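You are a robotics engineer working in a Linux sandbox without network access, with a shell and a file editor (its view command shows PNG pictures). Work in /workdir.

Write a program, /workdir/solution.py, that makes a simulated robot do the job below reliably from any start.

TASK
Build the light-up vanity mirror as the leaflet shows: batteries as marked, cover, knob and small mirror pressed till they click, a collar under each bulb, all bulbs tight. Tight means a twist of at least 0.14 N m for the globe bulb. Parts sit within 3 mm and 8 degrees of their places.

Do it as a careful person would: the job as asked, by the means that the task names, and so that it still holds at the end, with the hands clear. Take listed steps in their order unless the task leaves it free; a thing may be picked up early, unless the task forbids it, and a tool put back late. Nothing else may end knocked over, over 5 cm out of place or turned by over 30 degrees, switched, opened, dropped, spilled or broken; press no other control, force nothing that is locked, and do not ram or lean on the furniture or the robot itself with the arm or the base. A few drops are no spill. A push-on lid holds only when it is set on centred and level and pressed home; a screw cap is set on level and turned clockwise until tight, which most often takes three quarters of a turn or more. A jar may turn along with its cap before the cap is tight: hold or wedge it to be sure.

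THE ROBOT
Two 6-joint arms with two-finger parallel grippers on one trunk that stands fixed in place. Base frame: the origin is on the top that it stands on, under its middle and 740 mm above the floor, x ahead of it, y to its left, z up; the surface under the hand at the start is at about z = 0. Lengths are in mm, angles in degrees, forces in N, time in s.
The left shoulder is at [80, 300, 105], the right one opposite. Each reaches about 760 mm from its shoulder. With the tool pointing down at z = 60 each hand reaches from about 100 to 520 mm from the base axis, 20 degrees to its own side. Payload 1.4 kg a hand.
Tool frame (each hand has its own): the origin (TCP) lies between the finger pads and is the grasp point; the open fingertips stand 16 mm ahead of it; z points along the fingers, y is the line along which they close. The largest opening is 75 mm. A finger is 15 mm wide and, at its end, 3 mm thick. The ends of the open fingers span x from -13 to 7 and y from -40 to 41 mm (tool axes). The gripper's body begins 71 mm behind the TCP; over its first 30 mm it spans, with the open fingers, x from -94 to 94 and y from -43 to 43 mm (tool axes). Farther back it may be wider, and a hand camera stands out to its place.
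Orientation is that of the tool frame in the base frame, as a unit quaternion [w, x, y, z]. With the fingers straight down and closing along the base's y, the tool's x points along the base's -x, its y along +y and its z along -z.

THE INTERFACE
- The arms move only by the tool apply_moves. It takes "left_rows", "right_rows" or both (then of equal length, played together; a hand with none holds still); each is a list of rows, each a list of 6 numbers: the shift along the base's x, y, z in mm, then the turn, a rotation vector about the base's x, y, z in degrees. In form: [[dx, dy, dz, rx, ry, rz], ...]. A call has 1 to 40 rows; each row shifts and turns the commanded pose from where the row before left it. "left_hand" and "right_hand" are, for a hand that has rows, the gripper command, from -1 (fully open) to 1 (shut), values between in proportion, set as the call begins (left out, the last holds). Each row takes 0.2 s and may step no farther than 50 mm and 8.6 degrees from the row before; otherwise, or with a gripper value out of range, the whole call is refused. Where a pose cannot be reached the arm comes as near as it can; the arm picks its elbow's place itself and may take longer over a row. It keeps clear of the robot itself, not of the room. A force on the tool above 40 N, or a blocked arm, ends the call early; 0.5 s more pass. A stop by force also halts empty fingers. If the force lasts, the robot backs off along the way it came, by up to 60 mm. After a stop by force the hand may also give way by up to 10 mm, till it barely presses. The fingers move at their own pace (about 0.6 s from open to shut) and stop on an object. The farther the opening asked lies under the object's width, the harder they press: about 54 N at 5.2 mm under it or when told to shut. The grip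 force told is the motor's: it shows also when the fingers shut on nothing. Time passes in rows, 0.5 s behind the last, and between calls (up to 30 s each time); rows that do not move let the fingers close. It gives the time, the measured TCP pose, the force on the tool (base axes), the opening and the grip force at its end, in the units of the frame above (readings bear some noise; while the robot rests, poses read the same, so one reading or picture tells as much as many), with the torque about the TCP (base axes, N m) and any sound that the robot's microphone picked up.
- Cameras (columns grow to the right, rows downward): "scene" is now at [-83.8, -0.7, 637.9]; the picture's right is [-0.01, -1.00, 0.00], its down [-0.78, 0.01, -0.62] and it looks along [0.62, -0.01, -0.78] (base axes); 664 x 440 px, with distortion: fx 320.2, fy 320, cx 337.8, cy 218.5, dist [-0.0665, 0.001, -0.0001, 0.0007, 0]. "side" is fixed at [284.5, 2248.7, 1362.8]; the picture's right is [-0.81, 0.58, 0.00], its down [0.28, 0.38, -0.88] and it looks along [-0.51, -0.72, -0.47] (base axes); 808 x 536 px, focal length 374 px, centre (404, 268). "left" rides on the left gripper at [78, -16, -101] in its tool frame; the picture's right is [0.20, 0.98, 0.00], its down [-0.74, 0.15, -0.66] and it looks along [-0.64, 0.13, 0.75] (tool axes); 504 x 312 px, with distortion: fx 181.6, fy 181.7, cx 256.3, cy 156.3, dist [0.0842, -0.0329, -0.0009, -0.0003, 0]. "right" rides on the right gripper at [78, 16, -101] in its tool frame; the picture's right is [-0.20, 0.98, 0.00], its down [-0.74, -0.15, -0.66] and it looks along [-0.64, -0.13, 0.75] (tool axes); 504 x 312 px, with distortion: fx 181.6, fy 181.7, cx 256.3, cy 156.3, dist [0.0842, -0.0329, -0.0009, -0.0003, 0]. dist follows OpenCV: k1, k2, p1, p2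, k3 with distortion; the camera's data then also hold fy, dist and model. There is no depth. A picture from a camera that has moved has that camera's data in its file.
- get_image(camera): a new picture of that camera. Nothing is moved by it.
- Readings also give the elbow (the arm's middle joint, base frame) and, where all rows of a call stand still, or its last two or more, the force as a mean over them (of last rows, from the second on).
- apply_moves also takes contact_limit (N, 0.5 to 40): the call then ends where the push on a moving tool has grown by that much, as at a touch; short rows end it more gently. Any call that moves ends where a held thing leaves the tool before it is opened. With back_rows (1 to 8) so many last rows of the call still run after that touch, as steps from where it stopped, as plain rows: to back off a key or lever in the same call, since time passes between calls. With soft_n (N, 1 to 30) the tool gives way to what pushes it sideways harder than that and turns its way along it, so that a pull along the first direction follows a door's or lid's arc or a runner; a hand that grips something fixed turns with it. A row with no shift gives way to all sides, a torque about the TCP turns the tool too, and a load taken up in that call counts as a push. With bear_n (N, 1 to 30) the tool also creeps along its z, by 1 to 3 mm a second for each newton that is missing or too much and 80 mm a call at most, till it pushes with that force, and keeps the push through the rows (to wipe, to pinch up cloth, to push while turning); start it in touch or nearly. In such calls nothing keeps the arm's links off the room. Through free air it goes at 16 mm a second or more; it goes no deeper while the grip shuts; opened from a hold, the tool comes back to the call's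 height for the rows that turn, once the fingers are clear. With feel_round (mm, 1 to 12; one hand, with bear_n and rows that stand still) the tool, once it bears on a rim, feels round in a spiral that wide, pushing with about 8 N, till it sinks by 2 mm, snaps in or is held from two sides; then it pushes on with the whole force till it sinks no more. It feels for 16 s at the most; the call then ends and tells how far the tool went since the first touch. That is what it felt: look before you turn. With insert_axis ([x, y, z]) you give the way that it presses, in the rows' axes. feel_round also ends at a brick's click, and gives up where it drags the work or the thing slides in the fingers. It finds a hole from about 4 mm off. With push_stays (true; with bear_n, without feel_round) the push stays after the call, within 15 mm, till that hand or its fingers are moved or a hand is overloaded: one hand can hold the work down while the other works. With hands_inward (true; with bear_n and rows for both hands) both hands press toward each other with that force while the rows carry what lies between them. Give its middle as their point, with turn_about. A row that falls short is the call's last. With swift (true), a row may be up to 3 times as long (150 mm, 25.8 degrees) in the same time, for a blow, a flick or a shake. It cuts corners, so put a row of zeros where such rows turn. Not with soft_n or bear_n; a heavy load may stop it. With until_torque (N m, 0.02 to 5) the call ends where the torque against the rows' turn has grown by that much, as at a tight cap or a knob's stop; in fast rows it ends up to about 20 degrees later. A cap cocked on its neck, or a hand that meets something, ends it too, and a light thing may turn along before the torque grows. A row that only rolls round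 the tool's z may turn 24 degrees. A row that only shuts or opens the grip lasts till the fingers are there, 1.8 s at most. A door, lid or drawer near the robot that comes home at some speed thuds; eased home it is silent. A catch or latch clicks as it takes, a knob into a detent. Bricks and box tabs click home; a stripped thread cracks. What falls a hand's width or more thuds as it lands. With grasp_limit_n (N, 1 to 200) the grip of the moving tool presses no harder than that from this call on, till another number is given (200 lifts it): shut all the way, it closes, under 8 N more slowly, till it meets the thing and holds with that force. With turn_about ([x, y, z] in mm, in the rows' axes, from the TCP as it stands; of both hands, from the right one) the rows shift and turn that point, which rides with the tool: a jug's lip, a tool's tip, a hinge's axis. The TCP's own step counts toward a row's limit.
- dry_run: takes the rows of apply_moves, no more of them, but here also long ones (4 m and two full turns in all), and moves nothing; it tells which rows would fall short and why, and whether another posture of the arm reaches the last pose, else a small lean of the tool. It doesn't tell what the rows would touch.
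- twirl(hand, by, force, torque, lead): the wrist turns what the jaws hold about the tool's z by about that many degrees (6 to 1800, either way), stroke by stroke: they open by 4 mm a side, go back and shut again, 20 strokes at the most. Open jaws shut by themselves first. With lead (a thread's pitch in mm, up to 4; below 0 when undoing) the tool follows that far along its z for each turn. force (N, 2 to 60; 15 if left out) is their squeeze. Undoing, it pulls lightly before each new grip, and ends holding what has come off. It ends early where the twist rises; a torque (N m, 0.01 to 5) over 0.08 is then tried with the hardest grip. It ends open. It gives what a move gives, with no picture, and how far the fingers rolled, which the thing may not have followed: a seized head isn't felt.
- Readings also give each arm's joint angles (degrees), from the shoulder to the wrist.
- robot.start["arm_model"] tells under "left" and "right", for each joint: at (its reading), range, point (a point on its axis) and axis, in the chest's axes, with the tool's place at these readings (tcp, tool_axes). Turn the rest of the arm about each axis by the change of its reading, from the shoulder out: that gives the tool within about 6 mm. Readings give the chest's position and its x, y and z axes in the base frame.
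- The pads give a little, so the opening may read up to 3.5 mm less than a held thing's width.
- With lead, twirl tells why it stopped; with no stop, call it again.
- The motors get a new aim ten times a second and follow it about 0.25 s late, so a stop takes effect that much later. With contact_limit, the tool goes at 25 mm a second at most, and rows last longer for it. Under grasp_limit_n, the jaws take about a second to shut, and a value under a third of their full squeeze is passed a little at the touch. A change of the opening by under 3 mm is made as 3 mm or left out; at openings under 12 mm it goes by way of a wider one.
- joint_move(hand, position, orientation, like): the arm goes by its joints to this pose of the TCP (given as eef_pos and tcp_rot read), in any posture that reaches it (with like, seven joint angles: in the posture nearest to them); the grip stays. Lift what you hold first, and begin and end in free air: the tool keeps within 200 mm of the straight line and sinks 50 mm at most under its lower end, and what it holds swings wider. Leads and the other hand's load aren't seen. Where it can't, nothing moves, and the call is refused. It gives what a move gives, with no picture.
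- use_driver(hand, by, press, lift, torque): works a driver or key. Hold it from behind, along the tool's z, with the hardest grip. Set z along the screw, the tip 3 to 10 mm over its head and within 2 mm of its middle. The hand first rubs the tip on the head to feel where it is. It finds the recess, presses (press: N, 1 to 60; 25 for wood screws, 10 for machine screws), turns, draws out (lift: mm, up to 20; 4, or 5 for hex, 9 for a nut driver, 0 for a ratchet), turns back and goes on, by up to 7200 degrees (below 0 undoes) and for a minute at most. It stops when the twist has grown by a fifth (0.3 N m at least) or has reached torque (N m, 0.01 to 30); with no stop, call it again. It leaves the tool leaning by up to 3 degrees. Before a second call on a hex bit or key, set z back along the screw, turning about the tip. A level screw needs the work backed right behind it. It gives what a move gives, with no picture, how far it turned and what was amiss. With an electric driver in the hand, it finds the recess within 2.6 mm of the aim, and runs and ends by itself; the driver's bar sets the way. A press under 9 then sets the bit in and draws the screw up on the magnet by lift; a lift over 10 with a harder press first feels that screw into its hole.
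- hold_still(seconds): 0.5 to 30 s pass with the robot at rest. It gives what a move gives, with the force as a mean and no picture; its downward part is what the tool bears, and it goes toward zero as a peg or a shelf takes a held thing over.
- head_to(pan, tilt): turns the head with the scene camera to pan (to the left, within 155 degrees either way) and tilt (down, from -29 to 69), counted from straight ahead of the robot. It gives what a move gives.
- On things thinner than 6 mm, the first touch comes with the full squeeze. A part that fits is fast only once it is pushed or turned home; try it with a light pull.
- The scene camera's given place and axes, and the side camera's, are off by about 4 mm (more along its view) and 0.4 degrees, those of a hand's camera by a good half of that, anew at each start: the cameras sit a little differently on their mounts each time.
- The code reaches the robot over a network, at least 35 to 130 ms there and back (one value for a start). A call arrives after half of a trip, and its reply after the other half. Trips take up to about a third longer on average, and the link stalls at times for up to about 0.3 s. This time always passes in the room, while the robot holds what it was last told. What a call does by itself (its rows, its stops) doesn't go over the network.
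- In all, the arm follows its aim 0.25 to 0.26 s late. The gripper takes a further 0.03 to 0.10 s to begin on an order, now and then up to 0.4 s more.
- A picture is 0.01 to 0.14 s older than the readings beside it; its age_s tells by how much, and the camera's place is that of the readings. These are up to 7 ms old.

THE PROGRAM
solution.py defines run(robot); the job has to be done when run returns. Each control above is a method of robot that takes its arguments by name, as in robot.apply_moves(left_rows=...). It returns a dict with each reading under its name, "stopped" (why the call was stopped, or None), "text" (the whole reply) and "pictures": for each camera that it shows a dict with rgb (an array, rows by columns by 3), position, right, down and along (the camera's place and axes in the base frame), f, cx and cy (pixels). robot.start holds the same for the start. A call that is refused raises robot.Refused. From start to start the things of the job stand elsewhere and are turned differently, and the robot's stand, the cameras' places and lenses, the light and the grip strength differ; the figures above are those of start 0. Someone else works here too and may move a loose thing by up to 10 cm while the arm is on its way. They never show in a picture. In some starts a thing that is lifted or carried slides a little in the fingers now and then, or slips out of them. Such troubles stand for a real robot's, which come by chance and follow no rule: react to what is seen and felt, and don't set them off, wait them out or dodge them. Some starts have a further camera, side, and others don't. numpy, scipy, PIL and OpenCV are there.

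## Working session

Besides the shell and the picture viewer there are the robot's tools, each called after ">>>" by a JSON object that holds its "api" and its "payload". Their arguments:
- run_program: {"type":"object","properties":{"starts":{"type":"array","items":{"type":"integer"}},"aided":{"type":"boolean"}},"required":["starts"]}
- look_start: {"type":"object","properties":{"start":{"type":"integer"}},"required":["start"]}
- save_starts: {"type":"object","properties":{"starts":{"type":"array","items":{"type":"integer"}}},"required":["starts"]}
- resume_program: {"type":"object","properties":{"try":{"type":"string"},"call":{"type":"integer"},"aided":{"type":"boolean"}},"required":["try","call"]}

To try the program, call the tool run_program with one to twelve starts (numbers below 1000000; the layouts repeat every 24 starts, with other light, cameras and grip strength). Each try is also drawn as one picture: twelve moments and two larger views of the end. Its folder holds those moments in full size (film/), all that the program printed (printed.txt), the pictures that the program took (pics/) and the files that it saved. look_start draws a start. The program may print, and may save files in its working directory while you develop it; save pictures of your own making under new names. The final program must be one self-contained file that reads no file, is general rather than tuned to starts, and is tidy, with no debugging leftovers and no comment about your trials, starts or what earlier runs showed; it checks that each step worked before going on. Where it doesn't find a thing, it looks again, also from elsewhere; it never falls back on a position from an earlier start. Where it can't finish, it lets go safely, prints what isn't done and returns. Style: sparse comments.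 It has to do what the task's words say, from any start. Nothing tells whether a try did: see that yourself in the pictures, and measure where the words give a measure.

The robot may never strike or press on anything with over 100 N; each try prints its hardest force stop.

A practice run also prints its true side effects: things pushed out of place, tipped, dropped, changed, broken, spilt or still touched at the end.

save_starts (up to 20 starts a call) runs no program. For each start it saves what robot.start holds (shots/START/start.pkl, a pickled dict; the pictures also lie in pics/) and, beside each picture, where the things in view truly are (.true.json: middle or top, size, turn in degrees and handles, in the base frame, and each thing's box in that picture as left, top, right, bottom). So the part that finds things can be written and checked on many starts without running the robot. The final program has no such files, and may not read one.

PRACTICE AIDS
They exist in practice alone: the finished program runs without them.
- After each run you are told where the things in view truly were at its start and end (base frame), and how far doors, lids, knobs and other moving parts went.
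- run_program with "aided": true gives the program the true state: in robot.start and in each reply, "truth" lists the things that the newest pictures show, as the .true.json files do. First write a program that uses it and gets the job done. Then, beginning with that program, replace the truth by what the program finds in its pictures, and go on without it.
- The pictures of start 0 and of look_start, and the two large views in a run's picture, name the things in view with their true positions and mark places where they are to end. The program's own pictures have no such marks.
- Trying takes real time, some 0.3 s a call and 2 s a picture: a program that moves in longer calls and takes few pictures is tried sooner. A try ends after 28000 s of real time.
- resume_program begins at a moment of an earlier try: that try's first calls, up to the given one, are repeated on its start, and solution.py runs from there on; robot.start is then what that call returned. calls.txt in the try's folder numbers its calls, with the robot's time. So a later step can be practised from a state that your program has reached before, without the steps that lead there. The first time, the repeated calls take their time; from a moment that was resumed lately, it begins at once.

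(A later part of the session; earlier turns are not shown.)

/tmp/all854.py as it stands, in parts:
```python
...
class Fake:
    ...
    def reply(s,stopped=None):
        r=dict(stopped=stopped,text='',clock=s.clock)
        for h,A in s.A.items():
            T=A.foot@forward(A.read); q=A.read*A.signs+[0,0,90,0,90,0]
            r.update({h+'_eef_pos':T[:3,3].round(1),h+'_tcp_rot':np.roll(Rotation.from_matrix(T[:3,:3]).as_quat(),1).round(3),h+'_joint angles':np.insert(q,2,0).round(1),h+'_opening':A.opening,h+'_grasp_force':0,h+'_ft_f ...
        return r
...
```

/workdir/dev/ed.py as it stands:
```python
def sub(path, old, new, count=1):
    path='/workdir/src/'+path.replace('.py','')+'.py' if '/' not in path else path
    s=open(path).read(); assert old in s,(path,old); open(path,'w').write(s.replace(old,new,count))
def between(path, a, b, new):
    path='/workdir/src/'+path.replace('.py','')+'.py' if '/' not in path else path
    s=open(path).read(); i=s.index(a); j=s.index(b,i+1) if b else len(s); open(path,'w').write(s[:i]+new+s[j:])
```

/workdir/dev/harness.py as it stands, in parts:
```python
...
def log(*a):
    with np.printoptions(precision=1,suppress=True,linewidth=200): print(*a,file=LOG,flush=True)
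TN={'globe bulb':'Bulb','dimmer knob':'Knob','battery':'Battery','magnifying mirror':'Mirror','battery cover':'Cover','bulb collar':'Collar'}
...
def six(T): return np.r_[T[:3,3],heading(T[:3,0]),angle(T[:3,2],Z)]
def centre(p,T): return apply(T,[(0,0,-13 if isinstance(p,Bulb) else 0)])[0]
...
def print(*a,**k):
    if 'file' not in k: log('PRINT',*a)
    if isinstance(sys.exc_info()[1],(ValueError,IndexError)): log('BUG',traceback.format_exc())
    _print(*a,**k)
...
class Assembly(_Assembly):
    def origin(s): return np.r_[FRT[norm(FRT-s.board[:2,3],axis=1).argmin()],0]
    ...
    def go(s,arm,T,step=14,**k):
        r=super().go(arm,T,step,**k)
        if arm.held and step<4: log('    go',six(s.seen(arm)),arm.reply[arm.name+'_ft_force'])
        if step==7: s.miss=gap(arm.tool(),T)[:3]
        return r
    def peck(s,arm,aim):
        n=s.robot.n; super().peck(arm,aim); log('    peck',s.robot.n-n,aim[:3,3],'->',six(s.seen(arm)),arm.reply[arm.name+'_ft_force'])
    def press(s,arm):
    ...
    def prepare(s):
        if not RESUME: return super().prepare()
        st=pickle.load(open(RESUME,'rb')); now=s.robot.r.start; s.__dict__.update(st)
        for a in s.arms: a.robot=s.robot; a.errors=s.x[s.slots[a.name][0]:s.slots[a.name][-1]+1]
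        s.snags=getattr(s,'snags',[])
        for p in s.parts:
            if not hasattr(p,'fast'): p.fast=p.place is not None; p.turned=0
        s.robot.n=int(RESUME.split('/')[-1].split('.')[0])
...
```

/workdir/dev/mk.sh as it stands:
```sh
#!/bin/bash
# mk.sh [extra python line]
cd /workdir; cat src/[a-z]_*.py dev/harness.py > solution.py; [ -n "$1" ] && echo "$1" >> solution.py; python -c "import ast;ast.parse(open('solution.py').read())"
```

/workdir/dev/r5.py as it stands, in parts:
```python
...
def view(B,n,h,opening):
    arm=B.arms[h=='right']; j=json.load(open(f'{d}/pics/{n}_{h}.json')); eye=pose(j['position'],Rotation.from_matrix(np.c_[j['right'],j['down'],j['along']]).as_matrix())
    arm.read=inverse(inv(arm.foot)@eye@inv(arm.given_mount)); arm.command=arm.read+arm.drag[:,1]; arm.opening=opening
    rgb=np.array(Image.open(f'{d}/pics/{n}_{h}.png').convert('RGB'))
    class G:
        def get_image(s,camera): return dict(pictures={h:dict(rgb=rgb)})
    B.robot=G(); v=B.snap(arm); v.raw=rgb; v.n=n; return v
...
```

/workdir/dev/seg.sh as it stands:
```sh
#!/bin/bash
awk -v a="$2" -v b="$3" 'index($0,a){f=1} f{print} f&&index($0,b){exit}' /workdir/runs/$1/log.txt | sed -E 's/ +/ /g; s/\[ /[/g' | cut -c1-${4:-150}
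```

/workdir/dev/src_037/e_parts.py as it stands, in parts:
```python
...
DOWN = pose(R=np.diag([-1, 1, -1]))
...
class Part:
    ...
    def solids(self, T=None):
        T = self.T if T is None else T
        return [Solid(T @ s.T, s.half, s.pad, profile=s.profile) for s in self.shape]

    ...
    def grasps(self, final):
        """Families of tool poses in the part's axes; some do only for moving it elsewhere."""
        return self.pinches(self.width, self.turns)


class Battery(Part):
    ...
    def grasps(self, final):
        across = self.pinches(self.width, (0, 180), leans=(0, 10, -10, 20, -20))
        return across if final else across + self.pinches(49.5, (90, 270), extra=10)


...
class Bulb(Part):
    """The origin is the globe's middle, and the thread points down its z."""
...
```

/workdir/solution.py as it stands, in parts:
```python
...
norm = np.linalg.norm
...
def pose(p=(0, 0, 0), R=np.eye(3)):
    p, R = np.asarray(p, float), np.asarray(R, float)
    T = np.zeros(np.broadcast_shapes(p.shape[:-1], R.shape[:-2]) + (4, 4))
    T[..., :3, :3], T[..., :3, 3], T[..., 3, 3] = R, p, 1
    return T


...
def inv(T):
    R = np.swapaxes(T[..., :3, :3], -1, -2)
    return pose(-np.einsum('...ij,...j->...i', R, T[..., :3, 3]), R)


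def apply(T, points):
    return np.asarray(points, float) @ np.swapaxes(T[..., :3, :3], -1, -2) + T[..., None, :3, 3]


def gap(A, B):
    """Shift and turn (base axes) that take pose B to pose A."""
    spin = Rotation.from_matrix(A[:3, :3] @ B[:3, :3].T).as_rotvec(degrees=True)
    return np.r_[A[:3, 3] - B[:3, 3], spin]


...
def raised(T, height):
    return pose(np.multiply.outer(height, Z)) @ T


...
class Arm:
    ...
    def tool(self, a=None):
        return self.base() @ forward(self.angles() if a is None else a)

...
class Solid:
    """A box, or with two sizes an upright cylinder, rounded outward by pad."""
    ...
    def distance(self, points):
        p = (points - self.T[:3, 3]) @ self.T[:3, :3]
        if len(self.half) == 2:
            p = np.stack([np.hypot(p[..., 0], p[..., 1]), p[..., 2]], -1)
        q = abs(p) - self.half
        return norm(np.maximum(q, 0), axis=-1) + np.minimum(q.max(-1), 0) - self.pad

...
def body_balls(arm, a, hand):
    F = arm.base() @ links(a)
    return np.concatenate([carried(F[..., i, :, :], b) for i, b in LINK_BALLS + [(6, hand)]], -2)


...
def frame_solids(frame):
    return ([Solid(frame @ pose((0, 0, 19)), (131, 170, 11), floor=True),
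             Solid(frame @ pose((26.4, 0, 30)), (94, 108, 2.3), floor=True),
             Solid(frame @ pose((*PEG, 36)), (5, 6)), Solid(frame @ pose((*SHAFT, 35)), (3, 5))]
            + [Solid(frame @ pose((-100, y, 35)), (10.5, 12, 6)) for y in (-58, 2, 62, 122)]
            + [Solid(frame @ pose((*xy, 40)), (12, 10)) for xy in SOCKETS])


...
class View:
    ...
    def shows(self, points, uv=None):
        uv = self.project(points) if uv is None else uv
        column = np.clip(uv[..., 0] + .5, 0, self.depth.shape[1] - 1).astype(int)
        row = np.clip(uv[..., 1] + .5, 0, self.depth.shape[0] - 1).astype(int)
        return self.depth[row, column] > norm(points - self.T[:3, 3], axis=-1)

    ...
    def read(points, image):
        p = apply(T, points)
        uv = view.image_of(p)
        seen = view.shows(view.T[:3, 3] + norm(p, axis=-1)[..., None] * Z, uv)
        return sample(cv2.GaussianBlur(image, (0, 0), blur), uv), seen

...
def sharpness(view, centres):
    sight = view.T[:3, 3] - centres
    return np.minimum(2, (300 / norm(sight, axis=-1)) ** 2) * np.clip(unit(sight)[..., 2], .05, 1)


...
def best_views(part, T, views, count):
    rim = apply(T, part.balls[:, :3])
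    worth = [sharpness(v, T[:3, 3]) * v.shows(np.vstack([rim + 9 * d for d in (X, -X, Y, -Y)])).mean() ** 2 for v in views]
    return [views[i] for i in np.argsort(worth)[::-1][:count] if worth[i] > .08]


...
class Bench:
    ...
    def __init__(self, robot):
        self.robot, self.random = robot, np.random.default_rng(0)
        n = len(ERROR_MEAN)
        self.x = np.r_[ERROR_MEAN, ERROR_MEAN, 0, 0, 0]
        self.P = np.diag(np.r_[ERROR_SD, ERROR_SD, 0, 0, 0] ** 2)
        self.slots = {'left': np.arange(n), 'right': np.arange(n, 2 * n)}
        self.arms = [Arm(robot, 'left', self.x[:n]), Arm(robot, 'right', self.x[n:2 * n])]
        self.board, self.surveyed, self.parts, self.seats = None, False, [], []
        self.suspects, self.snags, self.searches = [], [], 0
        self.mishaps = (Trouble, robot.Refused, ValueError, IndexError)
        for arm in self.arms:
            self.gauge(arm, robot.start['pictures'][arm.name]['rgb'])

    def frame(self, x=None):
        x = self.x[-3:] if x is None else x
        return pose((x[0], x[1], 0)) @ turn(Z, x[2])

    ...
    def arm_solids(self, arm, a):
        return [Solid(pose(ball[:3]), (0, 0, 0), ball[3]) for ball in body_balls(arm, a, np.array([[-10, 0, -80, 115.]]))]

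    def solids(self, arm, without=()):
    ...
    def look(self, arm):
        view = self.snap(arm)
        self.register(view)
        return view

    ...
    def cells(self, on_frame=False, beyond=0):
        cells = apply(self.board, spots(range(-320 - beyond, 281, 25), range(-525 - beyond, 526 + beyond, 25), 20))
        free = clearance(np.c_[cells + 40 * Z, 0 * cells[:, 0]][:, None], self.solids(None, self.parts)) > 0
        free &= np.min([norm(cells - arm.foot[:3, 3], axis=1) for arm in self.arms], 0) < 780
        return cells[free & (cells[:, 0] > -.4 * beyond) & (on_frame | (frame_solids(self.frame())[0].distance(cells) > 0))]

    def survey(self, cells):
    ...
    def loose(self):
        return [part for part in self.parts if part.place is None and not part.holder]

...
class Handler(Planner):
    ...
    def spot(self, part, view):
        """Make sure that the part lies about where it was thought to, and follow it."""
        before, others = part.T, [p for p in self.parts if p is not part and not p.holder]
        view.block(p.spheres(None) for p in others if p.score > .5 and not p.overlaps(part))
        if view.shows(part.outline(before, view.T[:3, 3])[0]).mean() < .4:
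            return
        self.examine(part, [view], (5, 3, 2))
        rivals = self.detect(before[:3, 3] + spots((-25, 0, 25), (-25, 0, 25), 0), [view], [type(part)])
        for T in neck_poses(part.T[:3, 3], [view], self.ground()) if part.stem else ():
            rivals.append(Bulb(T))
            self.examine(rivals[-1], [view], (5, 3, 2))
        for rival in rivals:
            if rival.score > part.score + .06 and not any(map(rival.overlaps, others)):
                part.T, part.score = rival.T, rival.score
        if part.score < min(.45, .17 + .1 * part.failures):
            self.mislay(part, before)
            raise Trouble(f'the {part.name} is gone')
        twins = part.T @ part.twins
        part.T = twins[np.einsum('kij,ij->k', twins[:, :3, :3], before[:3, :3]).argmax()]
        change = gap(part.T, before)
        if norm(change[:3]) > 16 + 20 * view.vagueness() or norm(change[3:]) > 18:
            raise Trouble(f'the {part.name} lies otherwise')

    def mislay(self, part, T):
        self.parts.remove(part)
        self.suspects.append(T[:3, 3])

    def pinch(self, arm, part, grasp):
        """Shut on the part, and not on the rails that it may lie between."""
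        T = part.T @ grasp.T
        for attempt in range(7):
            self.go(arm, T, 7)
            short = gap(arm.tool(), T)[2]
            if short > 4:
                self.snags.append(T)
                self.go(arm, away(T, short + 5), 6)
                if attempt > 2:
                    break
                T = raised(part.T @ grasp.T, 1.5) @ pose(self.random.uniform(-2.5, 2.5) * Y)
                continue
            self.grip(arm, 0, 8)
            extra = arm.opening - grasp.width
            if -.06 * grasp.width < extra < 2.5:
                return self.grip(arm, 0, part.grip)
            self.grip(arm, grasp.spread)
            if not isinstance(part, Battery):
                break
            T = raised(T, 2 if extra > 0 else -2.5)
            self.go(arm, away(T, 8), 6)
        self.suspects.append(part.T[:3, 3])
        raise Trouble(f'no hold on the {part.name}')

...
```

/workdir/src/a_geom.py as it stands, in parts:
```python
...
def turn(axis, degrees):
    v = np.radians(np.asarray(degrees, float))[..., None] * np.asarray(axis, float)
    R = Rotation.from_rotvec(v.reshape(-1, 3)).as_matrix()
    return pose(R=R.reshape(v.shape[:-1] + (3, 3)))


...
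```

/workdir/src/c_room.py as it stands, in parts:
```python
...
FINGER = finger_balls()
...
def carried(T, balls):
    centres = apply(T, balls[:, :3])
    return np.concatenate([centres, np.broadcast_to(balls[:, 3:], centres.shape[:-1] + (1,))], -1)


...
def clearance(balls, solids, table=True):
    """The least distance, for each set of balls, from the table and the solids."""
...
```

View /workdir/v/a.png

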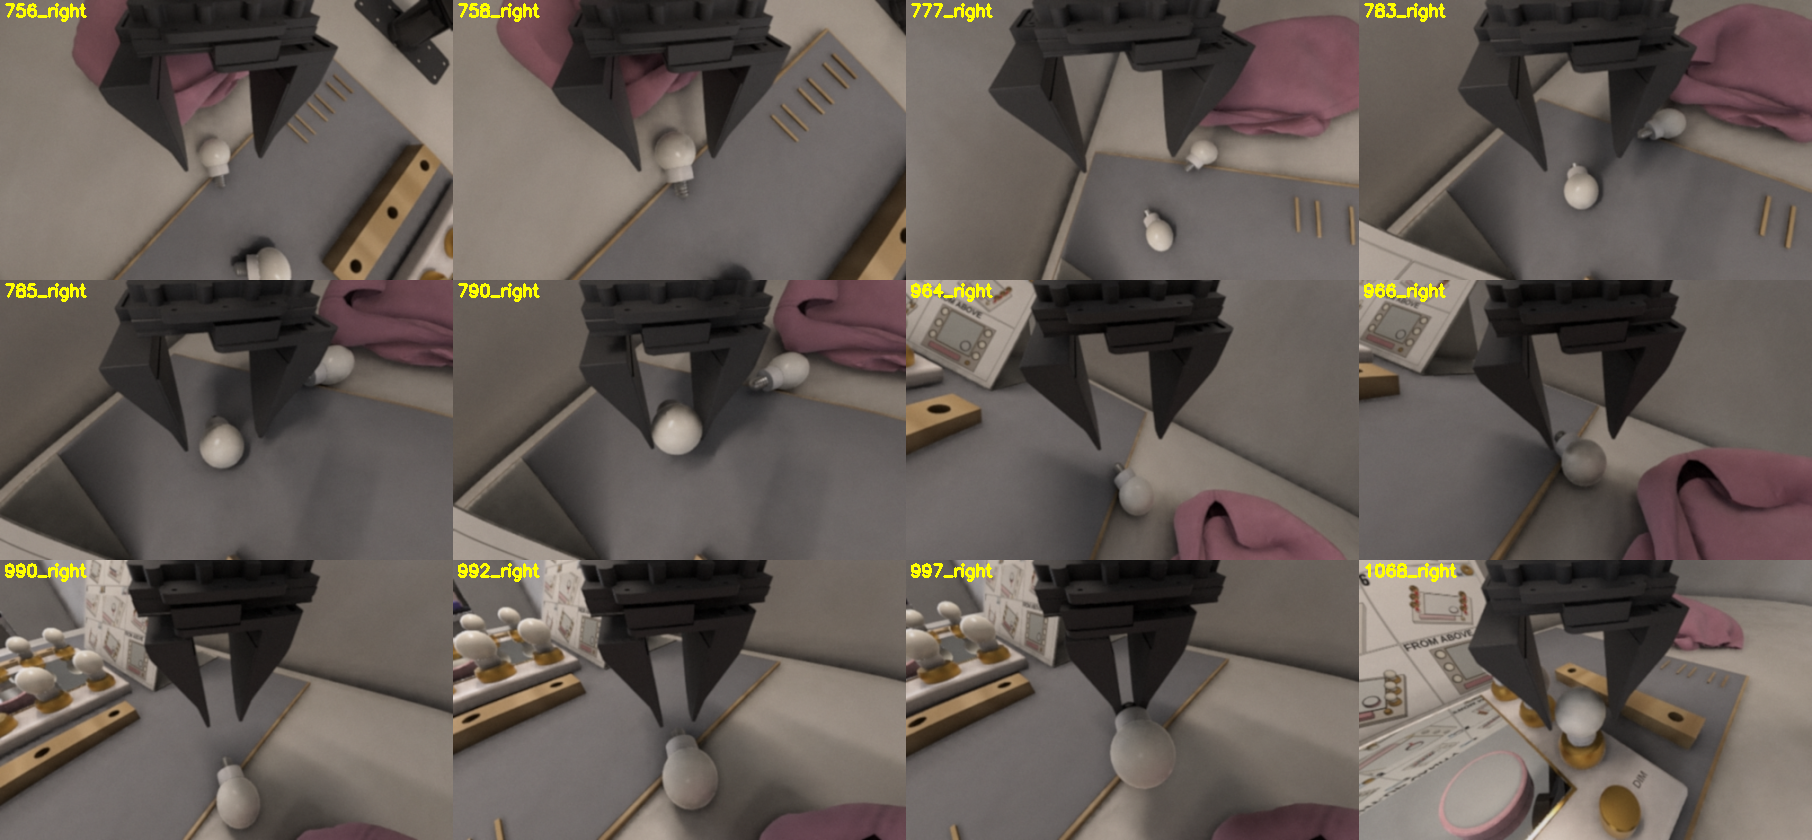

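View /workdir/v/b.png

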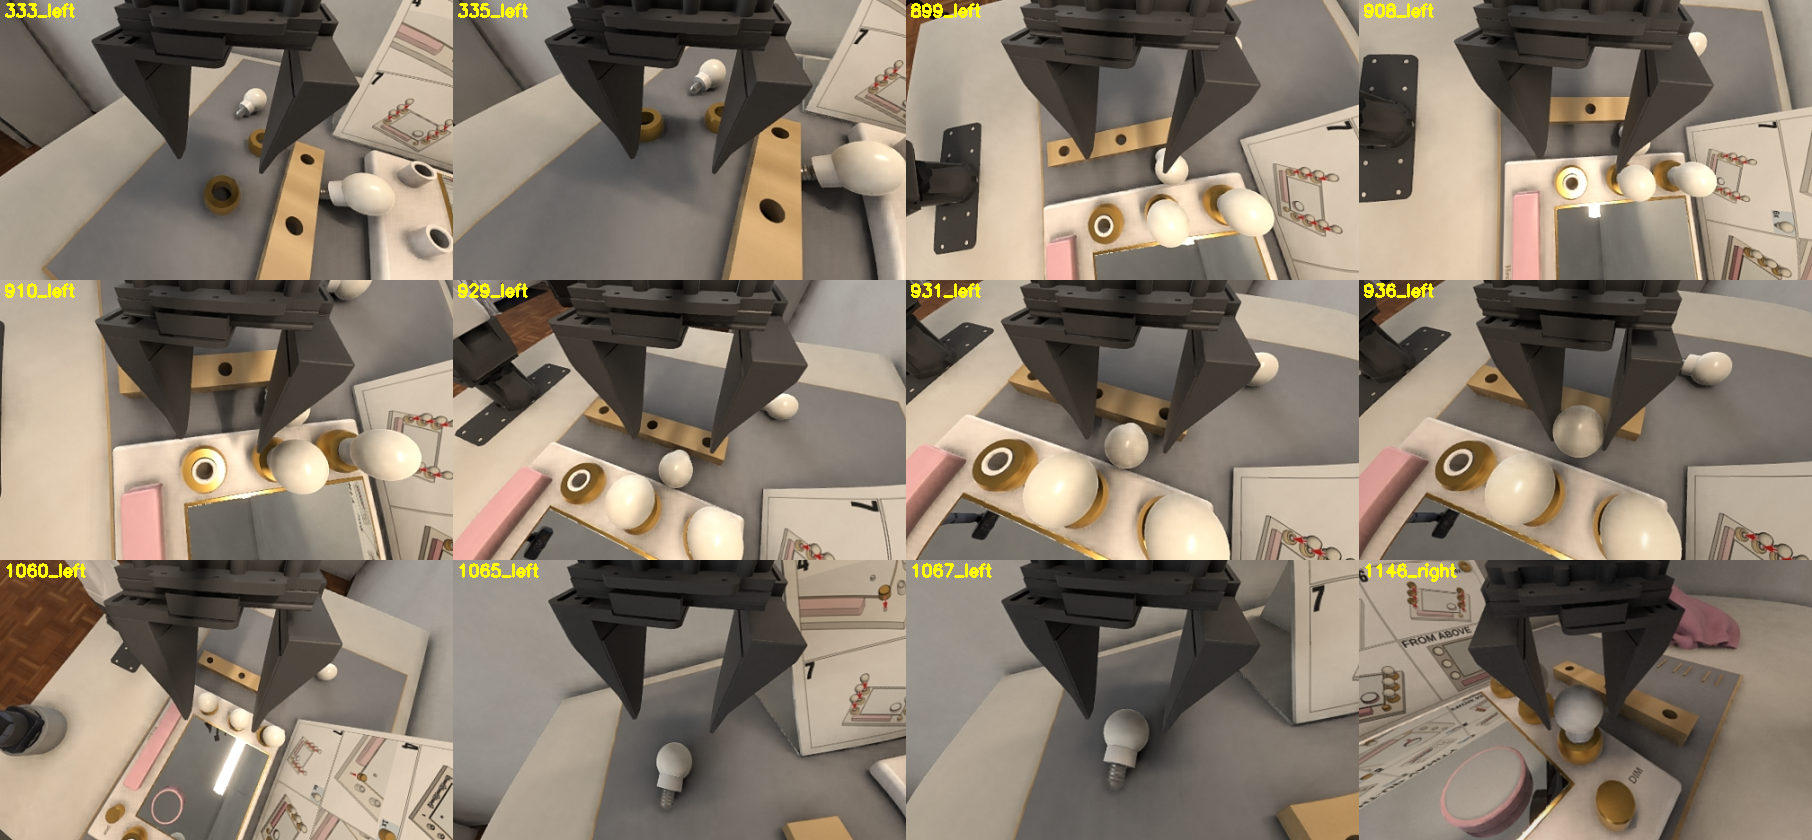

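```bash
cd /workdir; python - <<'E'
exec(open('/workdir/dev/ed.py').read())
sub('h_hands','''        before, others = part.T, [p for p in self.parts if p is not part and not p.holder]
''','''        before, score, others = part.T, part.score, [p for p in self.parts if p is not part and not p.holder]
''')
sub('h_hands','''        if part.score < min(.45, .17 + .1 * part.failures):
            self.mislay(part, before)
''','''        if part.score < min(.45, .17 + .1 * part.failures):
            # A part that was missed here and then found again only lies in the hand's shadow.
            if any(norm(p - before[:3, 3]) < 15 for p in self.missed):
                part.T, part.score = before, score
                return
            self.missed.append(before[:3, 3])
            self.mislay(part, before)
''')
sub('h_hands','T = raised(part.T @ grasp.T, 1.5) @ pose','T = raised(part.T @ grasp.T, 1.5 + 1.5 * attempt) @ pose')
sub('f_bench','self.suspects, self.snags, self.searches = [], [], 0','self.suspects, self.missed, self.snags, self.searches = [], [], [], 0')
sub('e_pfind','''    rim = apply(T, part.balls[:, :3])
    worth = [sharpness(v, T[:3, 3]) * v.shows(np.vstack([rim + 9 * d for d in (X, -X, Y, -Y)])).mean() ** 2 for v in views]
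''','''    rim = np.vstack([apply(T, part.balls[:, :3]) + 9 * d for d in (X, -X, Y, -Y)])
    worth = [sharpness(view, T[:3, 3]) * view.shows(rim).mean() ** 2 for view in views]
''')
sub('f_bench','''        return [Solid(pose(ball[:3]), (0, 0, 0), ball[3]) for ball in body_balls(arm, a, np.array([[-10, 0, -80, 115.]]))]
''','''        balls = body_balls(arm, a, np.array([[-10, 0, -80, 115.]]))
        return [Solid(pose(ball[:3]), (0, 0, 0), ball[3]) for ball in balls]
''')
sub('f_bench','''        return cells[free & (cells[:, 0] > -.4 * beyond) & (on_frame | (frame_solids(self.frame())[0].distance(cells) > 0))]
''','''        free &= on_frame | (frame_solids(self.frame())[0].distance(cells) > 0)
        return cells[free & (cells[:, 0] > -.4 * beyond)]
''')
s=open('dev/harness.py').read()
s=s.replace("        if step==7: s.miss=gap(arm.tool(),T)[:3]\n","""        if step==7:
            s.miss=gap(arm.tool(),T)[:3]
            if s.miss[2]>3: log('  SHORT',s.robot.n,s.miss,'tool',six(arm.tool()),'tips z %.1f'%apply(arm.tool(),[(2,0,16)])[0,2],'F',arm.reply[arm.name+'_ft_force'],'lead',arm.command-arm.read,'a',arm.read)
""")
s=s.replace("s.snags=getattr(s,'snags',[])","s.snags=getattr(s,'snags',[]); s.missed=getattr(s,'missed',[])")
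open('dev/harness.py','w').write(s)
E
cat > dev/only.py <<'E'
MAXT=8
_A2=Assembly
class Assembly(_A2):
    def prepare(s):
        global ONLY
        super().prepare()
        tr=s.robot.start['truth']
        for kind,xy,i in ((Knob,(299,-282),4),(Bulb,(450,-377),13),(Bulb,(321,-128),13)):
            c=[t for t in tr if TN.get(t['name'])==kind.__name__ and norm(np.subtract(t['centre'][:2],xy))<3]
            if c:
                ONLY=lambda k,i=i:k==i
                t=np.array(c[0]['centre'])-s.origin(); L=inv(s.frame())
                for p in s.loose():
                    if isinstance(p,kind) and norm(centre(p,L@p.T)-t)>25: p.failures=30
                log('ONLY',i,t); return
        ONLY=lambda k:False
    def screw(s,part): return True
    def pinch(s,arm,part,grasp):
        try: super().pinch(arm,part,grasp)
        except Trouble: s.look(arm); raise
E
dev/mk.sh "$(cat dev/only.py)"; tail -5 solution.py
```

```text
        ONLY=lambda k:False
    def screw(s,part): return True
    def pinch(s,arm,part,grasp):
        try: super().pinch(arm,part,grasp)
        except Trouble: s.look(arm); raise
```

>>> {"api": "run_program", "payload": {"starts": [94,72,88], "aided": true}}

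```text
start 94: the program ran to its end; ended at 252 s after 114 calls; force stops 0; side effects: none; picture: runs/038_start94/film.png
truly, at the start (base frame, mm): bulb collar middle [203.0, 511.0, 17.0], turned -75.0 degrees; bulb collar middle [352.0, 452.0, 17.0], turned -167.0 degrees; bulb collar middle [383.0, 624.0, 14.0], turned -177.0 degrees; bulb collar middle [250.0, -148.0, 17.0], turned -90.0 degrees; bulb collar middle [335.0, -148.0, 17.0], turned -90.0 degrees; bulb collar middle [401.0, -150.0, 17.0], turned 108.0 degrees; globe bulb middle [482.0, 426.0, 25.0], turned 106.0 degrees; globe bulb middle [423.0, 450.0, 25.0], turned 5.0 degrees; globe bulb middle [175.0, -3.0, 16.0], turned 142.0 degrees; globe bulb middle [488.0, -98.0, 25.0], turned -1.0 degrees; globe bulb middle [561.0, -125.0, 25.0], turned -38.0 degrees; battery middle [382.0, -282.0, 7.0], turned 168.0 degrees; battery middle [220.0, -322.0, 7.0], turned 114.0 degrees; battery middle [327.0, -223.0, 15.0], turned -90.0 degrees; battery cover middle [385.0, 542.0, 18.0], turned 169.0 degrees; dimmer knob middle [299.0, -282.0, 12.0], turned -92.0 degrees
truly, at the end (base frame, mm): bulb collar middle [203.0, 511.0, 17.0], turned -75.0 degrees; bulb collar middle [352.0, 452.0, 17.0], turned -167.0 degrees; bulb collar middle [383.0, 624.0, 14.0], turned -177.0 degrees; bulb collar middle [250.0, -148.0, 17.0], turned -90.0 degrees; bulb collar middle [335.0, -148.0, 17.0], turned -90.0 degrees; bulb collar middle [401.0, -150.0, 17.0], turned 108.0 degrees; globe bulb middle [148.0, 399.0, 17.0], turned -44.0 degrees; globe bulb middle [482.0, 426.0, 25.0], turned 106.0 degrees; globe bulb middle [423.0, 450.0, 25.0], turned 5.0 degrees; globe bulb middle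 [175.0, -3.0, 16.0], turned 142.0 degrees; globe bulb middle [488.0, -98.0, 25.0], turned -1.0 degrees; globe bulb middle [561.0, -125.0, 25.0], turned -38.0 degrees; battery middle [382.0, -282.0, 7.0], turned 168.0 degrees; battery middle [220.0, -322.0, 7.0], turned 114.0 degrees; battery middle [327.0, -223.0, 15.0], turned -90.0 degrees; battery cover middle [385.0, 542.0, 18.0], turned 169.0 degrees
trying again: the knob lies otherwise
the mirror is built

start 72: the program ran to its end; ended at 317 s after 140 calls; force stops 0; side effects: none; picture: runs/038_start72/film.png
truly, at the start (base frame, mm): bulb collar middle [201.0, 398.0, 17.0], turned 180.0 degrees; bulb collar middle [307.0, 410.0, 17.0], turned -89.0 degrees; bulb collar middle [408.0, 375.0, 17.0], turned -135.0 degrees; bulb collar middle [250.0, -248.0, 17.0], turned -90.0 degrees; bulb collar middle [345.0, -224.0, 17.0], turned -96.0 degrees; bulb collar middle [420.0, -248.0, 17.0], turned -90.0 degrees; globe bulb middle [172.0, 198.0, 16.0], turned -32.0 degrees; globe bulb middle [478.0, 317.0, 25.0], turned -104.0 degrees; globe bulb middle [420.0, 310.0, 44.0], turned -90.0 degrees; globe bulb middle [450.0, -377.0, 21.0], turned -100.0 degrees; globe bulb middle [502.0, -255.0, 25.0], turned -39.0 degrees; globe bulb middle [420.0, -170.0, 44.0], turned -90.0 degrees; battery middle [232.0, -385.0, 12.0], turned -77.0 degrees; battery middle [281.0, -323.0, 15.0], turned -90.0 degrees; battery middle [322.0, -402.0, 7.0], turned 29.0 degrees; battery cover middle [393.0, 493.0, 18.0], turned 3.0 degrees
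truly, at the end (base frame, mm): bulb collar middle [201.0, 398.0, 17.0], turned 180.0 degrees; bulb collar middle [307.0, 410.0, 17.0], turned -89.0 degrees; bulb collar middle [408.0, 375.0, 17.0], turned -135.0 degrees; bulb collar middle [250.0, -248.0, 17.0], turned -90.0 degrees; bulb collar middle [345.0, -224.0, 17.0], turned -96.0 degrees; bulb collar middle [420.0, -248.0, 17.0], turned -90.0 degrees; globe bulb middle [172.0, 198.0, 16.0], turned -32.0 degrees; globe bulb middle [478.0, 317.0, 25.0], turned -104.0 degrees; globe bulb middle [420.0, 310.0, 44.0], turned -90.0 degrees; globe bulb middle [443.0, -68.0, 73.0], turned -100.0 degrees; globe bulb middle [502.0, -255.0, 25.0], turned -39.0 degrees; globe bulb middle [420.0, -170.0, 44.0], turned -90.0 degrees; battery middle [232.0, -385.0, 12.0], turned -76.0 degrees; battery middle [281.0, -323.0, 15.0], turned -90.0 degrees; battery middle [322.0, -402.0, 7.0], turned 29.0 degrees; battery cover middle [393.0, 493.0, 18.0], turned 3.0 degrees
trying again: no hold on the bulb
the mirror is built

start 88: the program ran to its end; ended at 424 s after 198 calls; force stops 0; side effects: none; picture: runs/038_start88/film.png
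truly, at the start (base frame, mm): bulb collar middle [380.0, 374.0, 17.0], turned -66.0 degrees; bulb collar middle [476.0, 414.0, 17.0], turned -171.0 degrees; bulb collar middle [335.0, -248.0, 17.0], turned -90.0 degrees; bulb collar middle [400.0, -262.0, 17.0], turned -144.0 degrees; globe bulb middle [193.0, 426.0, 21.0], turned -175.0 degrees; globe bulb middle [327.0, 348.0, 24.0], turned 13.0 degrees; globe bulb middle [481.0, 329.0, 25.0], turned -155.0 degrees; globe bulb middle [321.0, -128.0, 25.0], turned 168.0 degrees; globe bulb middle [514.0, -274.0, 25.0], turned -89.0 degrees; globe bulb middle [535.0, -178.0, 25.0], turned 127.0 degrees; battery middle [371.0, -357.0, 15.0], turned 64.0 degrees; battery cover middle [338.0, 507.0, 18.0], turned 28.0 degrees; dimmer knob middle [283.0, -384.0, 8.0], turned -13.0 degrees; magnifying mirror middle [543.0, -345.0, 15.0], turned -155.0 degrees; mirror frame middle [345.0, 70.0, 29.0], turned -90.0 degrees; craft board middle [450.0, 70.0, 15.0], turned -90.0 degrees
truly, at the end (base frame, mm): bulb collar middle [250.0, 388.0, 17.0], turned -90.0 degrees; bulb collar middle [476.0, 414.0, 17.0], turned -171.0 degrees; globe bulb middle [193.0, 426.0, 21.0], turned -177.0 degrees; globe bulb middle [481.0, 329.0, 25.0], turned -155.0 degrees; globe bulb middle [514.0, -274.0, 25.0], turned -89.0 degrees; battery cover middle [338.0, 507.0, 18.0], turned 28.0 degrees; magnifying mirror middle [543.0, -345.0, 15.0], turned -155.0 degrees; pink pyjama shorts middle [376.0, -534.0, 34.0], its own corners (two of the hem, then the upper outer ends) [[386.0, -488.0, 1.0], [257.0, -497.0, 1.0], [258.0, -601.0, 5.0], [406.0, -627.0, 2.0]], the middle of its top edge [300.0, -554.0, 1.0], 18% lying open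; mirror frame middle [345.0, 70.0, 29.0], turned -90.0 degrees; craft board middle [450.0, 70.0, 15.0], turned -90.0 degrees
trying again: the bulb is gone
trying again: no hold on the bulb
the mirror is built
```

```bash
cd /workdir; for s in 94 72 88; do echo "=== $s"; grep -v -E '^    (peck|go)' runs/038_start$s/log.txt | sed -E 's/ \[\[.*//; s/ +/ /g' | cut -c1-230; done
```

```text
=== 94
SCAN 808 call 67 bat84(-17,-393,13) col84(-142,342,16) col83(-95,-317,15) kno81(-46,-453,10) bat80(37,-452,9) col78(37,454,14) bul77(66,279,29) sma74(191,-415,14) bul70(140,245,29) bul70(-176,-184,20) col68(-9,-318,15) bul65(209,-
ONLY 4 [ -46. -452. 12.]
== seat 4 knob call 67 clock 164.2 frame [344.7 175.3 0.9]
PLAN knob right cost 29 spread 46 tilts 11 20 [ -45.6 -452.8 9.8 2.8 19.2] -> [-100. -115. 39.] 0s call 67
 resync right [-0.1 -0.4 -0.3 -0.2 -0.1 -0.1] lead [-0. -0.3 0.2 -0.6 -0.5 -0.2] 0.8s
 spot 72 0.80 [ -45.2 -453.4 13. ] t19 true [-46, -452, 12] y-92 t20
 spot 74 0.26 [ -26.6 -480.4 5.8] t13 true [-23, -474, 8] y-141 t0
PRINT trying again: the knob lies otherwise
PLAN knob right cost 47 spread 37 tilts 30 20 [ -26.5 -480.5 9.1 1.7 13.4] -> [-100. -115. 39.] 1s call 81
 spot 86 0.28 [ -25.5 -478.2 8. ] t0 true [-23, -474, 8] y-141 t0
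 spot 88 0.78 [ -23.4 -474.3 8.8] t0 true [-23, -474, 8] y-141 t0
 shut 25.4 z 19.2 [-0. 0.8 -0.5]
 weigh 93 [-1.5 -0.1 -1.4 0.1 -1.7 -0.2] 0.62 24.8
 sight 95 [ -98.8 -115.5 70.4] lean 0.6 | 120/127 0.65
 sight 97 [-100.2 -115.6 56.8] lean 1.6 | 105/112 0.65
 sight 101 [-100.3 -115. 40.9] lean 1.0 | 92/93 0.46
 call 104 apply_moves {'heard': 'snap'}
 press clicked 3 [-100.2 -114.8 39.7 0.1 1.2]
PRINT the mirror is built
END call 114 clock 252.2 real 257 cpu 17 MB 418
=== 72
SCAN 807 call 63 cov78(48,424,16) bat73(-23,-473,8) bul71(-183,121,21) col68(-40,341,16) col66(-95,-318,18) col66(63,306,18) bul65(75,-240,57) sma64(179,-437,18) bul63(75,240,57) kno57(40,-394,17) col55(75,-318,18) bat52(-113,-456
ONLY 13 [ 105. -447. 21.]
== seat 13 bulb call 63 clock 168.0 frame [353.7 73.9 0.7]
PLAN bulb right cost 30 spread 60 tilts 40 35 [ 97.6 -452.7 28.8 -132.5 75.5] -> [ 97. -138. 78.] 1s call 63
 resync right [ 0.2 -0. -0.5 -0. -0.1 -0. ] lead [ 0.4 -0.3 -0.3 -0.6 -0.7 -0.1] 0.8s
 spot 68 0.64 [ 105.2 -446.9 18.9] t85 true [105, -447, 21] y-100 t93
 spot 70 0.57 [ 105.2 -447.3 19.9] t85 true [105, -447, 21] y-100 t93
 SHORT 71 [ 6.6 -0.7 36.9] tool [ 462.4 -386.7 60.2 61.1 127.3] tips z 52.1 F [-5.0, 3.5, 14.6] lead [ 0.1 4.1 1. -2.2 -3.3 0.7] a [-35.3 34.9 8.6 52. 52.3 84.9]
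 SHORT 73 [ 7.1 -0.9 34.4] tool [ 461.9 -386.3 59.3 60.4 127.5] tips z 51.1 F [-2.6, 0.7, 14.9] lead [-0.1 3.9 1.6 -2.1 -3.1 0.8] a [-35.4 34.7 9.1 51.7 52.2 85.4]
 SHORT 75 [ 7.3 -0.7 33.6] tool [ 462. -386. 60. 59.9 127.5] tips z 51.9 F [-2.9, 1.0, 13.7] lead [-0.1 3.7 1.7 -2.2 -3.2 0.8] a [-35.3 34.7 8.9 52.1 52.2 85.6]
 SHORT 77 [ 4.7 -0.2 31.4] tool [ 461.6 -386.9 59.2 59.1 128.2] tips z 50.9 F [-3.4, 1.4, 13.1] lead [-0.1 3.7 1.7 -2.9 -2.5 0.8] a [-35.3 35. 8.1 53.4 51.6 85.4]
PRINT trying again: no hold on the bulb
 resync right [-0. -0. -0.4 0.4 0.1 0. ] lead [-0. -1.1 -0.3 0.3 -0.1 -0.2] 0.8s
SCAN 94 call 93 bat82(-23,-473,7) kno74(39,-394,18) sma73(179,-436,16) bul70(147,-318,29) bul70(97,-458,21) col56(75,-319,18)
RELAY bulb right cost 58 spread 24 tilts 13 0 [ 97.1 -458.1 20.8 -124.6 87.2] -> [ -18.3 -359.3 28. ] 8s call 93
 spot 97 0.65 [ 105.2 -448. 20.6] t86 true [105, -447, 21] y-100 t93
 spot 99 0.62 [ 105.2 -448.2 20.4] t85 true [105, -447, 21] y-100 t93
 shut 12.9 z 28.5 [ 0. -0. -0.9]
 weigh 104 [-0.3 0. -2.1 0.2 -5.8 0.3] 0.60 12.6
 weigh 106 [-0.4 -0.1 -1.7 0.2 -6.8 0.5] 0.61 12.6
PLAN bulb right cost 36 spread 60 tilts 23 50 [ -18.1 -359.2 28. 89.3 73.5] -> [ 97. -138. 78.] 1s call 111
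 spot 115 0.74 [ -18.2 -373. 25.1] t73 true [-17, -372, 25] y-68 t76
 spot 117 0.81 [ -17.2 -372.7 26. ] t74 true [-17, -372, 25] y-68 t76
 shut 39.3 z 32.2 [-0.6 0.2 0.6]
 weigh 122 [ 0.8 -0. -1.5 1.5 1. -1.8] 0.72 38.7
 sight 124 [ 96.2 -137.8 101.5] lean 1.7 true [96, -139, 101] y-100 t1 | 71/139 0.48
 sight 126 [ 96.9 -140.5 89.9] lean 1.7 true [96, -141, 90] y-100 t3 | 77/143 0.43
 sight 130 [ 98.4 -137.2 73.9] lean 1.1 true [98, -138, 73] y-100 t0 | 47/108 0.37
 confirm 135 True 0.52 [-0.6 0.2 1.7] 1.8 true [98, -138, 73] y-100 t0
PRINT the mirror is built
END call 140 clock 317.0 real 870 cpu 30 MB 414
=== 88
SCAN 805 call 67 bat86(27,-427,15) cov83(-7,439,19) bul78(-12,-200,29) kno76(-61,-455,7) col75(35,304,17) bat73(-123,-435,15) bul73(168,-331,30) bul72(-28,285,29) col71(131,345,17) col70(-10,-317,18) col69(-95,319,17) bul69(197,-2
ONLY 13 [ -24. -198. 25.]
== seat 13 bulb call 67 clock 184.0 frame [327.6 67.3 -0.6]
RELAY bulb right cost 46 spread 24 tilts 1 0 [ -11.8 -200.2 29. -10.8 73. ] -> [-219.7 -139.6 20. ] 8s call 67
 resync right [-0. 0.1 -0.4 -0.2 0. -0.1] lead [-0. 0.1 0.1 -0.8 0. -0.1] 0.8s
 spot 72 0.58 [ -22.5 -198.4 23.9] t74 true [-24, -198, 25] y168 t74
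 spot 74 0.17 [ -23.1 -198.5 24.2] t74 true [-24, -198, 25] y168 t74
PRINT trying again: the bulb is gone
SCAN 112 call 88 col89(-10,-318,18) col88(56,-332,17) col85(-90,-289,18) bul79(-11,-201,29)
RELAY bulb right cost 47 spread 24 tilts 0 0 [ -11.4 -200.6 29.3 -11.1 73.6] -> [-219.6 -139.3 20. ] 8s call 88
 spot 92 0.67 [ -23.4 -198.1 24.5] t73 true [-24, -198, 25] y168 t74
 spot 94 0.67 [ -23.4 -198.1 24.5] t73 true [-24, -198, 25] y168 t74
 SHORT 95 [-2.7 -0.9 9.3] tool [ 279.6 -127.4 39.2 168. 179.9] tips z 23.2 F [0.1, -0.1, 7.5] lead [ 0.1 1.5 1.4 -2.8 -0.7 0.1] a [31. 13. 20. 54.3 1.7 42.8]
 SHORT 97 [0.5 2.4 7.8] tool [ 282.4 -125.7 39.2 167.7 179.1] tips z 23.2 F [0.8, 1.5, 7.2] lead [-0.5 1.2 1.6 -2. -0.4 -0.8] a [30.8 13. 19.9 53.8 1.4 43. ]
 SHORT 99 [-2.1 -1.4 6.2] tool [ 280.1 -128.2 39.1 167.7 179.7] tips z 23.1 F [0.7, -0.1, 6.8] lead [ 0.4 1.4 0.8 -1.9 -0.7 0.1] a [31. 12.7 20.2 54.1 1.5 42.9]
 SHORT 101 [-1.9 -1.5 4.4] tool [ 280.6 -127. 38.9 167.9 179.6] tips z 22.9 F [0.4, -1.3, 4.5] lead [ 0.4 1.3 0.6 -1.5 -0.7 0.6] a [31.1 12.9 20. 54. 1.5 43. ]
PRINT trying again: no hold on the bulb
 resync left [-0. -0.2 0.4 0.1 0.1 0. ] lead [ 0. -0.4 0.3 0.5 0.4 0.4] 0.8s
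SCAN 112 call 117 col89(-10,-318,18) col85(-90,-288,18) col72(55,-332,18) bul63(-15,-199,29)
RELAY bulb right cost 78 spread 49 tilts 33 21 [ -14.8 -199.3 29. -13.7 72.8] -> [-220. -139.4 20. ] 8s call 117
 spot 121 0.82 [ -26.4 -198.4 24.2] t73 true [-27, -197, 25] y179 t74
 spot 123 0.65 [ -26.9 -197.7 25. ] t74 true [-27, -197, 25] y179 t74
 shut 38.9 z 39.3 [ 1. -2. 1.7]
 weigh 128 [ 1.8 -0.1 0.5 0.3 -0.3 -0.8] 0.65 38.9
 weigh 130 [ 1.2 -0.3 0.2 0.3 -0.1 0.5] 0.43 38.9
PLAN bulb right cost 34 spread 60 tilts 18 55 [-219.9 -139. 20. 104.7 73.5] -> [ 97. -138. 78.] 0s call 135
 spot 139 0.68 [-231. -147.3 16. ] t73 true [-231, -147, 17] y-72 t74
 spot 141 0.75 [-231.1 -147.3 16.7] t73 true [-231, -147, 17] y-72 t74
 shut 38.9 z 22.0 [ 0.9 -0.1 -0.6]
 weigh 146 [ 0.8 -0.1 -0.5 0. 2.4 0. ] 0.52 38.9
 sight 148 [ 97.2 -136.4 99.6] lean 7.3 true [95, -139, 99] y-57 t1 | 63/128 0.61
 sight 150 [ 96.5 -140.1 90.7] lean 1.3 true [95, -142, 90] y-57 t6 | 77/139 0.50
 sight 169 [ 98.3 -138.2 92.8] lean 0.1 true [97, -140, 92] y-57 t5 | 73/134 0.43
 sight 188 [ 99.2 -134.2 75.1] lean 1.2 true [98, -137, 75] y-58 t5 | 46/111 0.47
 confirm 193 True 0.67 [0. 0.4 1.2] 2.7 true [97, -138, 73] y-58 t0
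PRINT the mirror is built
 resync left [ 0. -0.2 0.4 -0.3 0.2 0.1] lead [ 0. -0.3 0.2 -0.4 0.3 0.4] 0.9s
END call 198 clock 423.8 real 487 cpu 47 MB 405
```

```bash
cd /workdir; cat > /tmp/g.py <<'E'
import glob
exec(''.join(open(f).read() for f in sorted(glob.glob('/workdir/src/[a-z]_*.py'))))
b=Bulb(np.eye(4))
def fing(o):
    s=FINGER+[0,o/2,0,0]; return np.vstack([s,s*[1,-1,1,1]])
for sign in (1,-1):
  for station in (36,38):
    row=[]
    for t in (47,60,74,88,102,116,130):
        G=pose(-station*Z)@turn(Y,sign*t)@DOWN@pose((4/6-2.5,0,4-16))
        row.append('%d: %.1f/%.1f'%(t,clearance(carried(G,fing(13)),b.solids()[:2],False),clearance(carried(G,fing(24)),b.solids()[:2],False)))
    print(sign,station,'globe at tool x %.0f'%inv(G)[0,3],row)
print([ (len(f.T),f.width,f.spread) for f in b.grasps(False)])
print([sign * t for t in (0, 30, 47, 60, 74, 88, 102, 116, 130) for sign in (1, -1)][4:12])
E
python /tmp/g.py; for d in runs/03[0-8]*; do grep -h -A5 "spread 24" $d/log.txt 2>/dev/null| grep -E "RELAY|shut|SHORT|PRINT" | sed -E 's/ +/ /g' | cut -c1-100 | tr '\n' '|' | sed 's/RELAY/\nRELAY/g'; done | grep "spread 24" | cut -c1-220
```

```text
1 36 globe at tool x 29 ['47: -3.1/-0.5', '60: -1.7/0.3', '74: 0.2/1.8', '88: 2.5/2.7', '102: 2.5/2.5', '116: 2.3/2.3', '130: 2.3/2.3']
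1 38 globe at tool x 31 ['47: -1.1/-0.2', '60: 0.3/1.2', '74: 2.2/3.2', '88: 4.5/4.7', '102: 4.5/4.5', '116: 4.3/4.3', '130: 4.3/4.3']
-1 36 globe at tool x -26 ['47: -12.6/-7.4', '60: -11.4/-6.6', '74: -6.4/-2.8', '88: -3.8/-1.6', '102: -2.9/-1.0', '116: -1.4/-0.1', '130: 0.5/1.0']
-1 38 globe at tool x -27 ['47: -12.9/-7.6', '60: -10.4/-5.9', '74: -5.5/-2.0', '88: -2.6/-1.6', '102: -0.9/-0.5', '116: 0.6/1.2', '130: 2.5/3.0']
[(432, 40, 60), (576, 40, 49), (192, 12.8, 24)]
[47, -47, 60, -60, 74, -74, 88, -88]
RELAY bulb right cost 57 spread 24 tilts 31 13 [ -53.2 -195.9 29.1 -166.8 73.9] -> [-218. -300.6 20.| shut 13.0 z 30.7 [0.3 0.4 1.5]|
RELAY bulb right cost 42 spread 24 tilts 1 0 [ 9.7 -195. 28.5 -3.3 72.8] -> [ -39.2 -378.8 28. ] 9s |PRINT trying again: no hold on the bulb|
RELAY bulb right cost 98 spread 24 tilts 29 0 [ 6.1 -195.1 29.3 -0.5 73.2] -> [ 21.6 -338.4 28. ] 10|PRINT trying again: no hold on the bulb|
RELAY bulb left cost 48 spread 24 tilts 14 0 [133.3 191.9 29.2 -98.5 72.6] -> [-104.2 360.9 28. ] 5s| shut 12.4 z 28.1 [-0.7 -0.2 0.2]|PRINT trying again: no hold on the bulb|
RELAY bulb left cost 51 spread 24 tilts 0 0 [137.1 189.6 29.4 -95.4 73.6] -> [-101.7 360.3 28. ] 8s | shut 12.8 z 27.2 [-0.8 -0.1 -2.8]|PRINT trying again: no hold on the bulb|
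RELAY bulb left cost 54 spread 24 tilts 21 15 [136.7 189.8 29.6 -95.6 73.5] -> [-241.5 420. 20. ] 8s| shut 12.6 z 28.7 [0.5 0.7 1.5]|PRINT trying again: no hold on the bulb|
RELAY bulb left cost 51 spread 24 tilts 0 0 [137.7 189.8 29.7 -93.8 74.3] -> [-61. 320.4 28. ] 8s ca| shut 12.8 z 28.6 [-2.8 -1. -1.7]|PRINT trying again: no hold on the bulb|
RELAY bulb left cost 55 spread 24 tilts 29 0 [137.1 189.5 29.4 -93.6 74.2] -> [-101.2 360.2 28. ] 8s| shut 12.8 z 29.7 [-0.1 -0.6 1. ]|PRINT trying again: no hold on the bulb|
RELAY bulb right cost 58 spread 24 tilts 13 0 [ 97.1 -458.1 20.8 -124.6 87.2] -> [ -18.3 -359.3 28. | shut 12.9 z 28.5 [ 0. -0. -0.9]|
RELAY bulb right cost 46 spread 24 tilts 1 0 [ -11.8 -200.2 29. -10.8 73. ] -> [-219.7 -139.6 20. ] |PRINT trying again: the bulb is gone|
RELAY bulb right cost 47 spread 24 tilts 0 0 [ -11.4 -200.6 29.3 -11.1 73.6] -> [-219.6 -139.3 20. ]| SHORT 95 [-2.7 -0.9 9.3] tool [ 279.6 -127.4 39.2 168. 179.9] tips z 23.2 F [0.1, -0.1, 7.5] lead [| SHORT 97 [0.5 2.4
```

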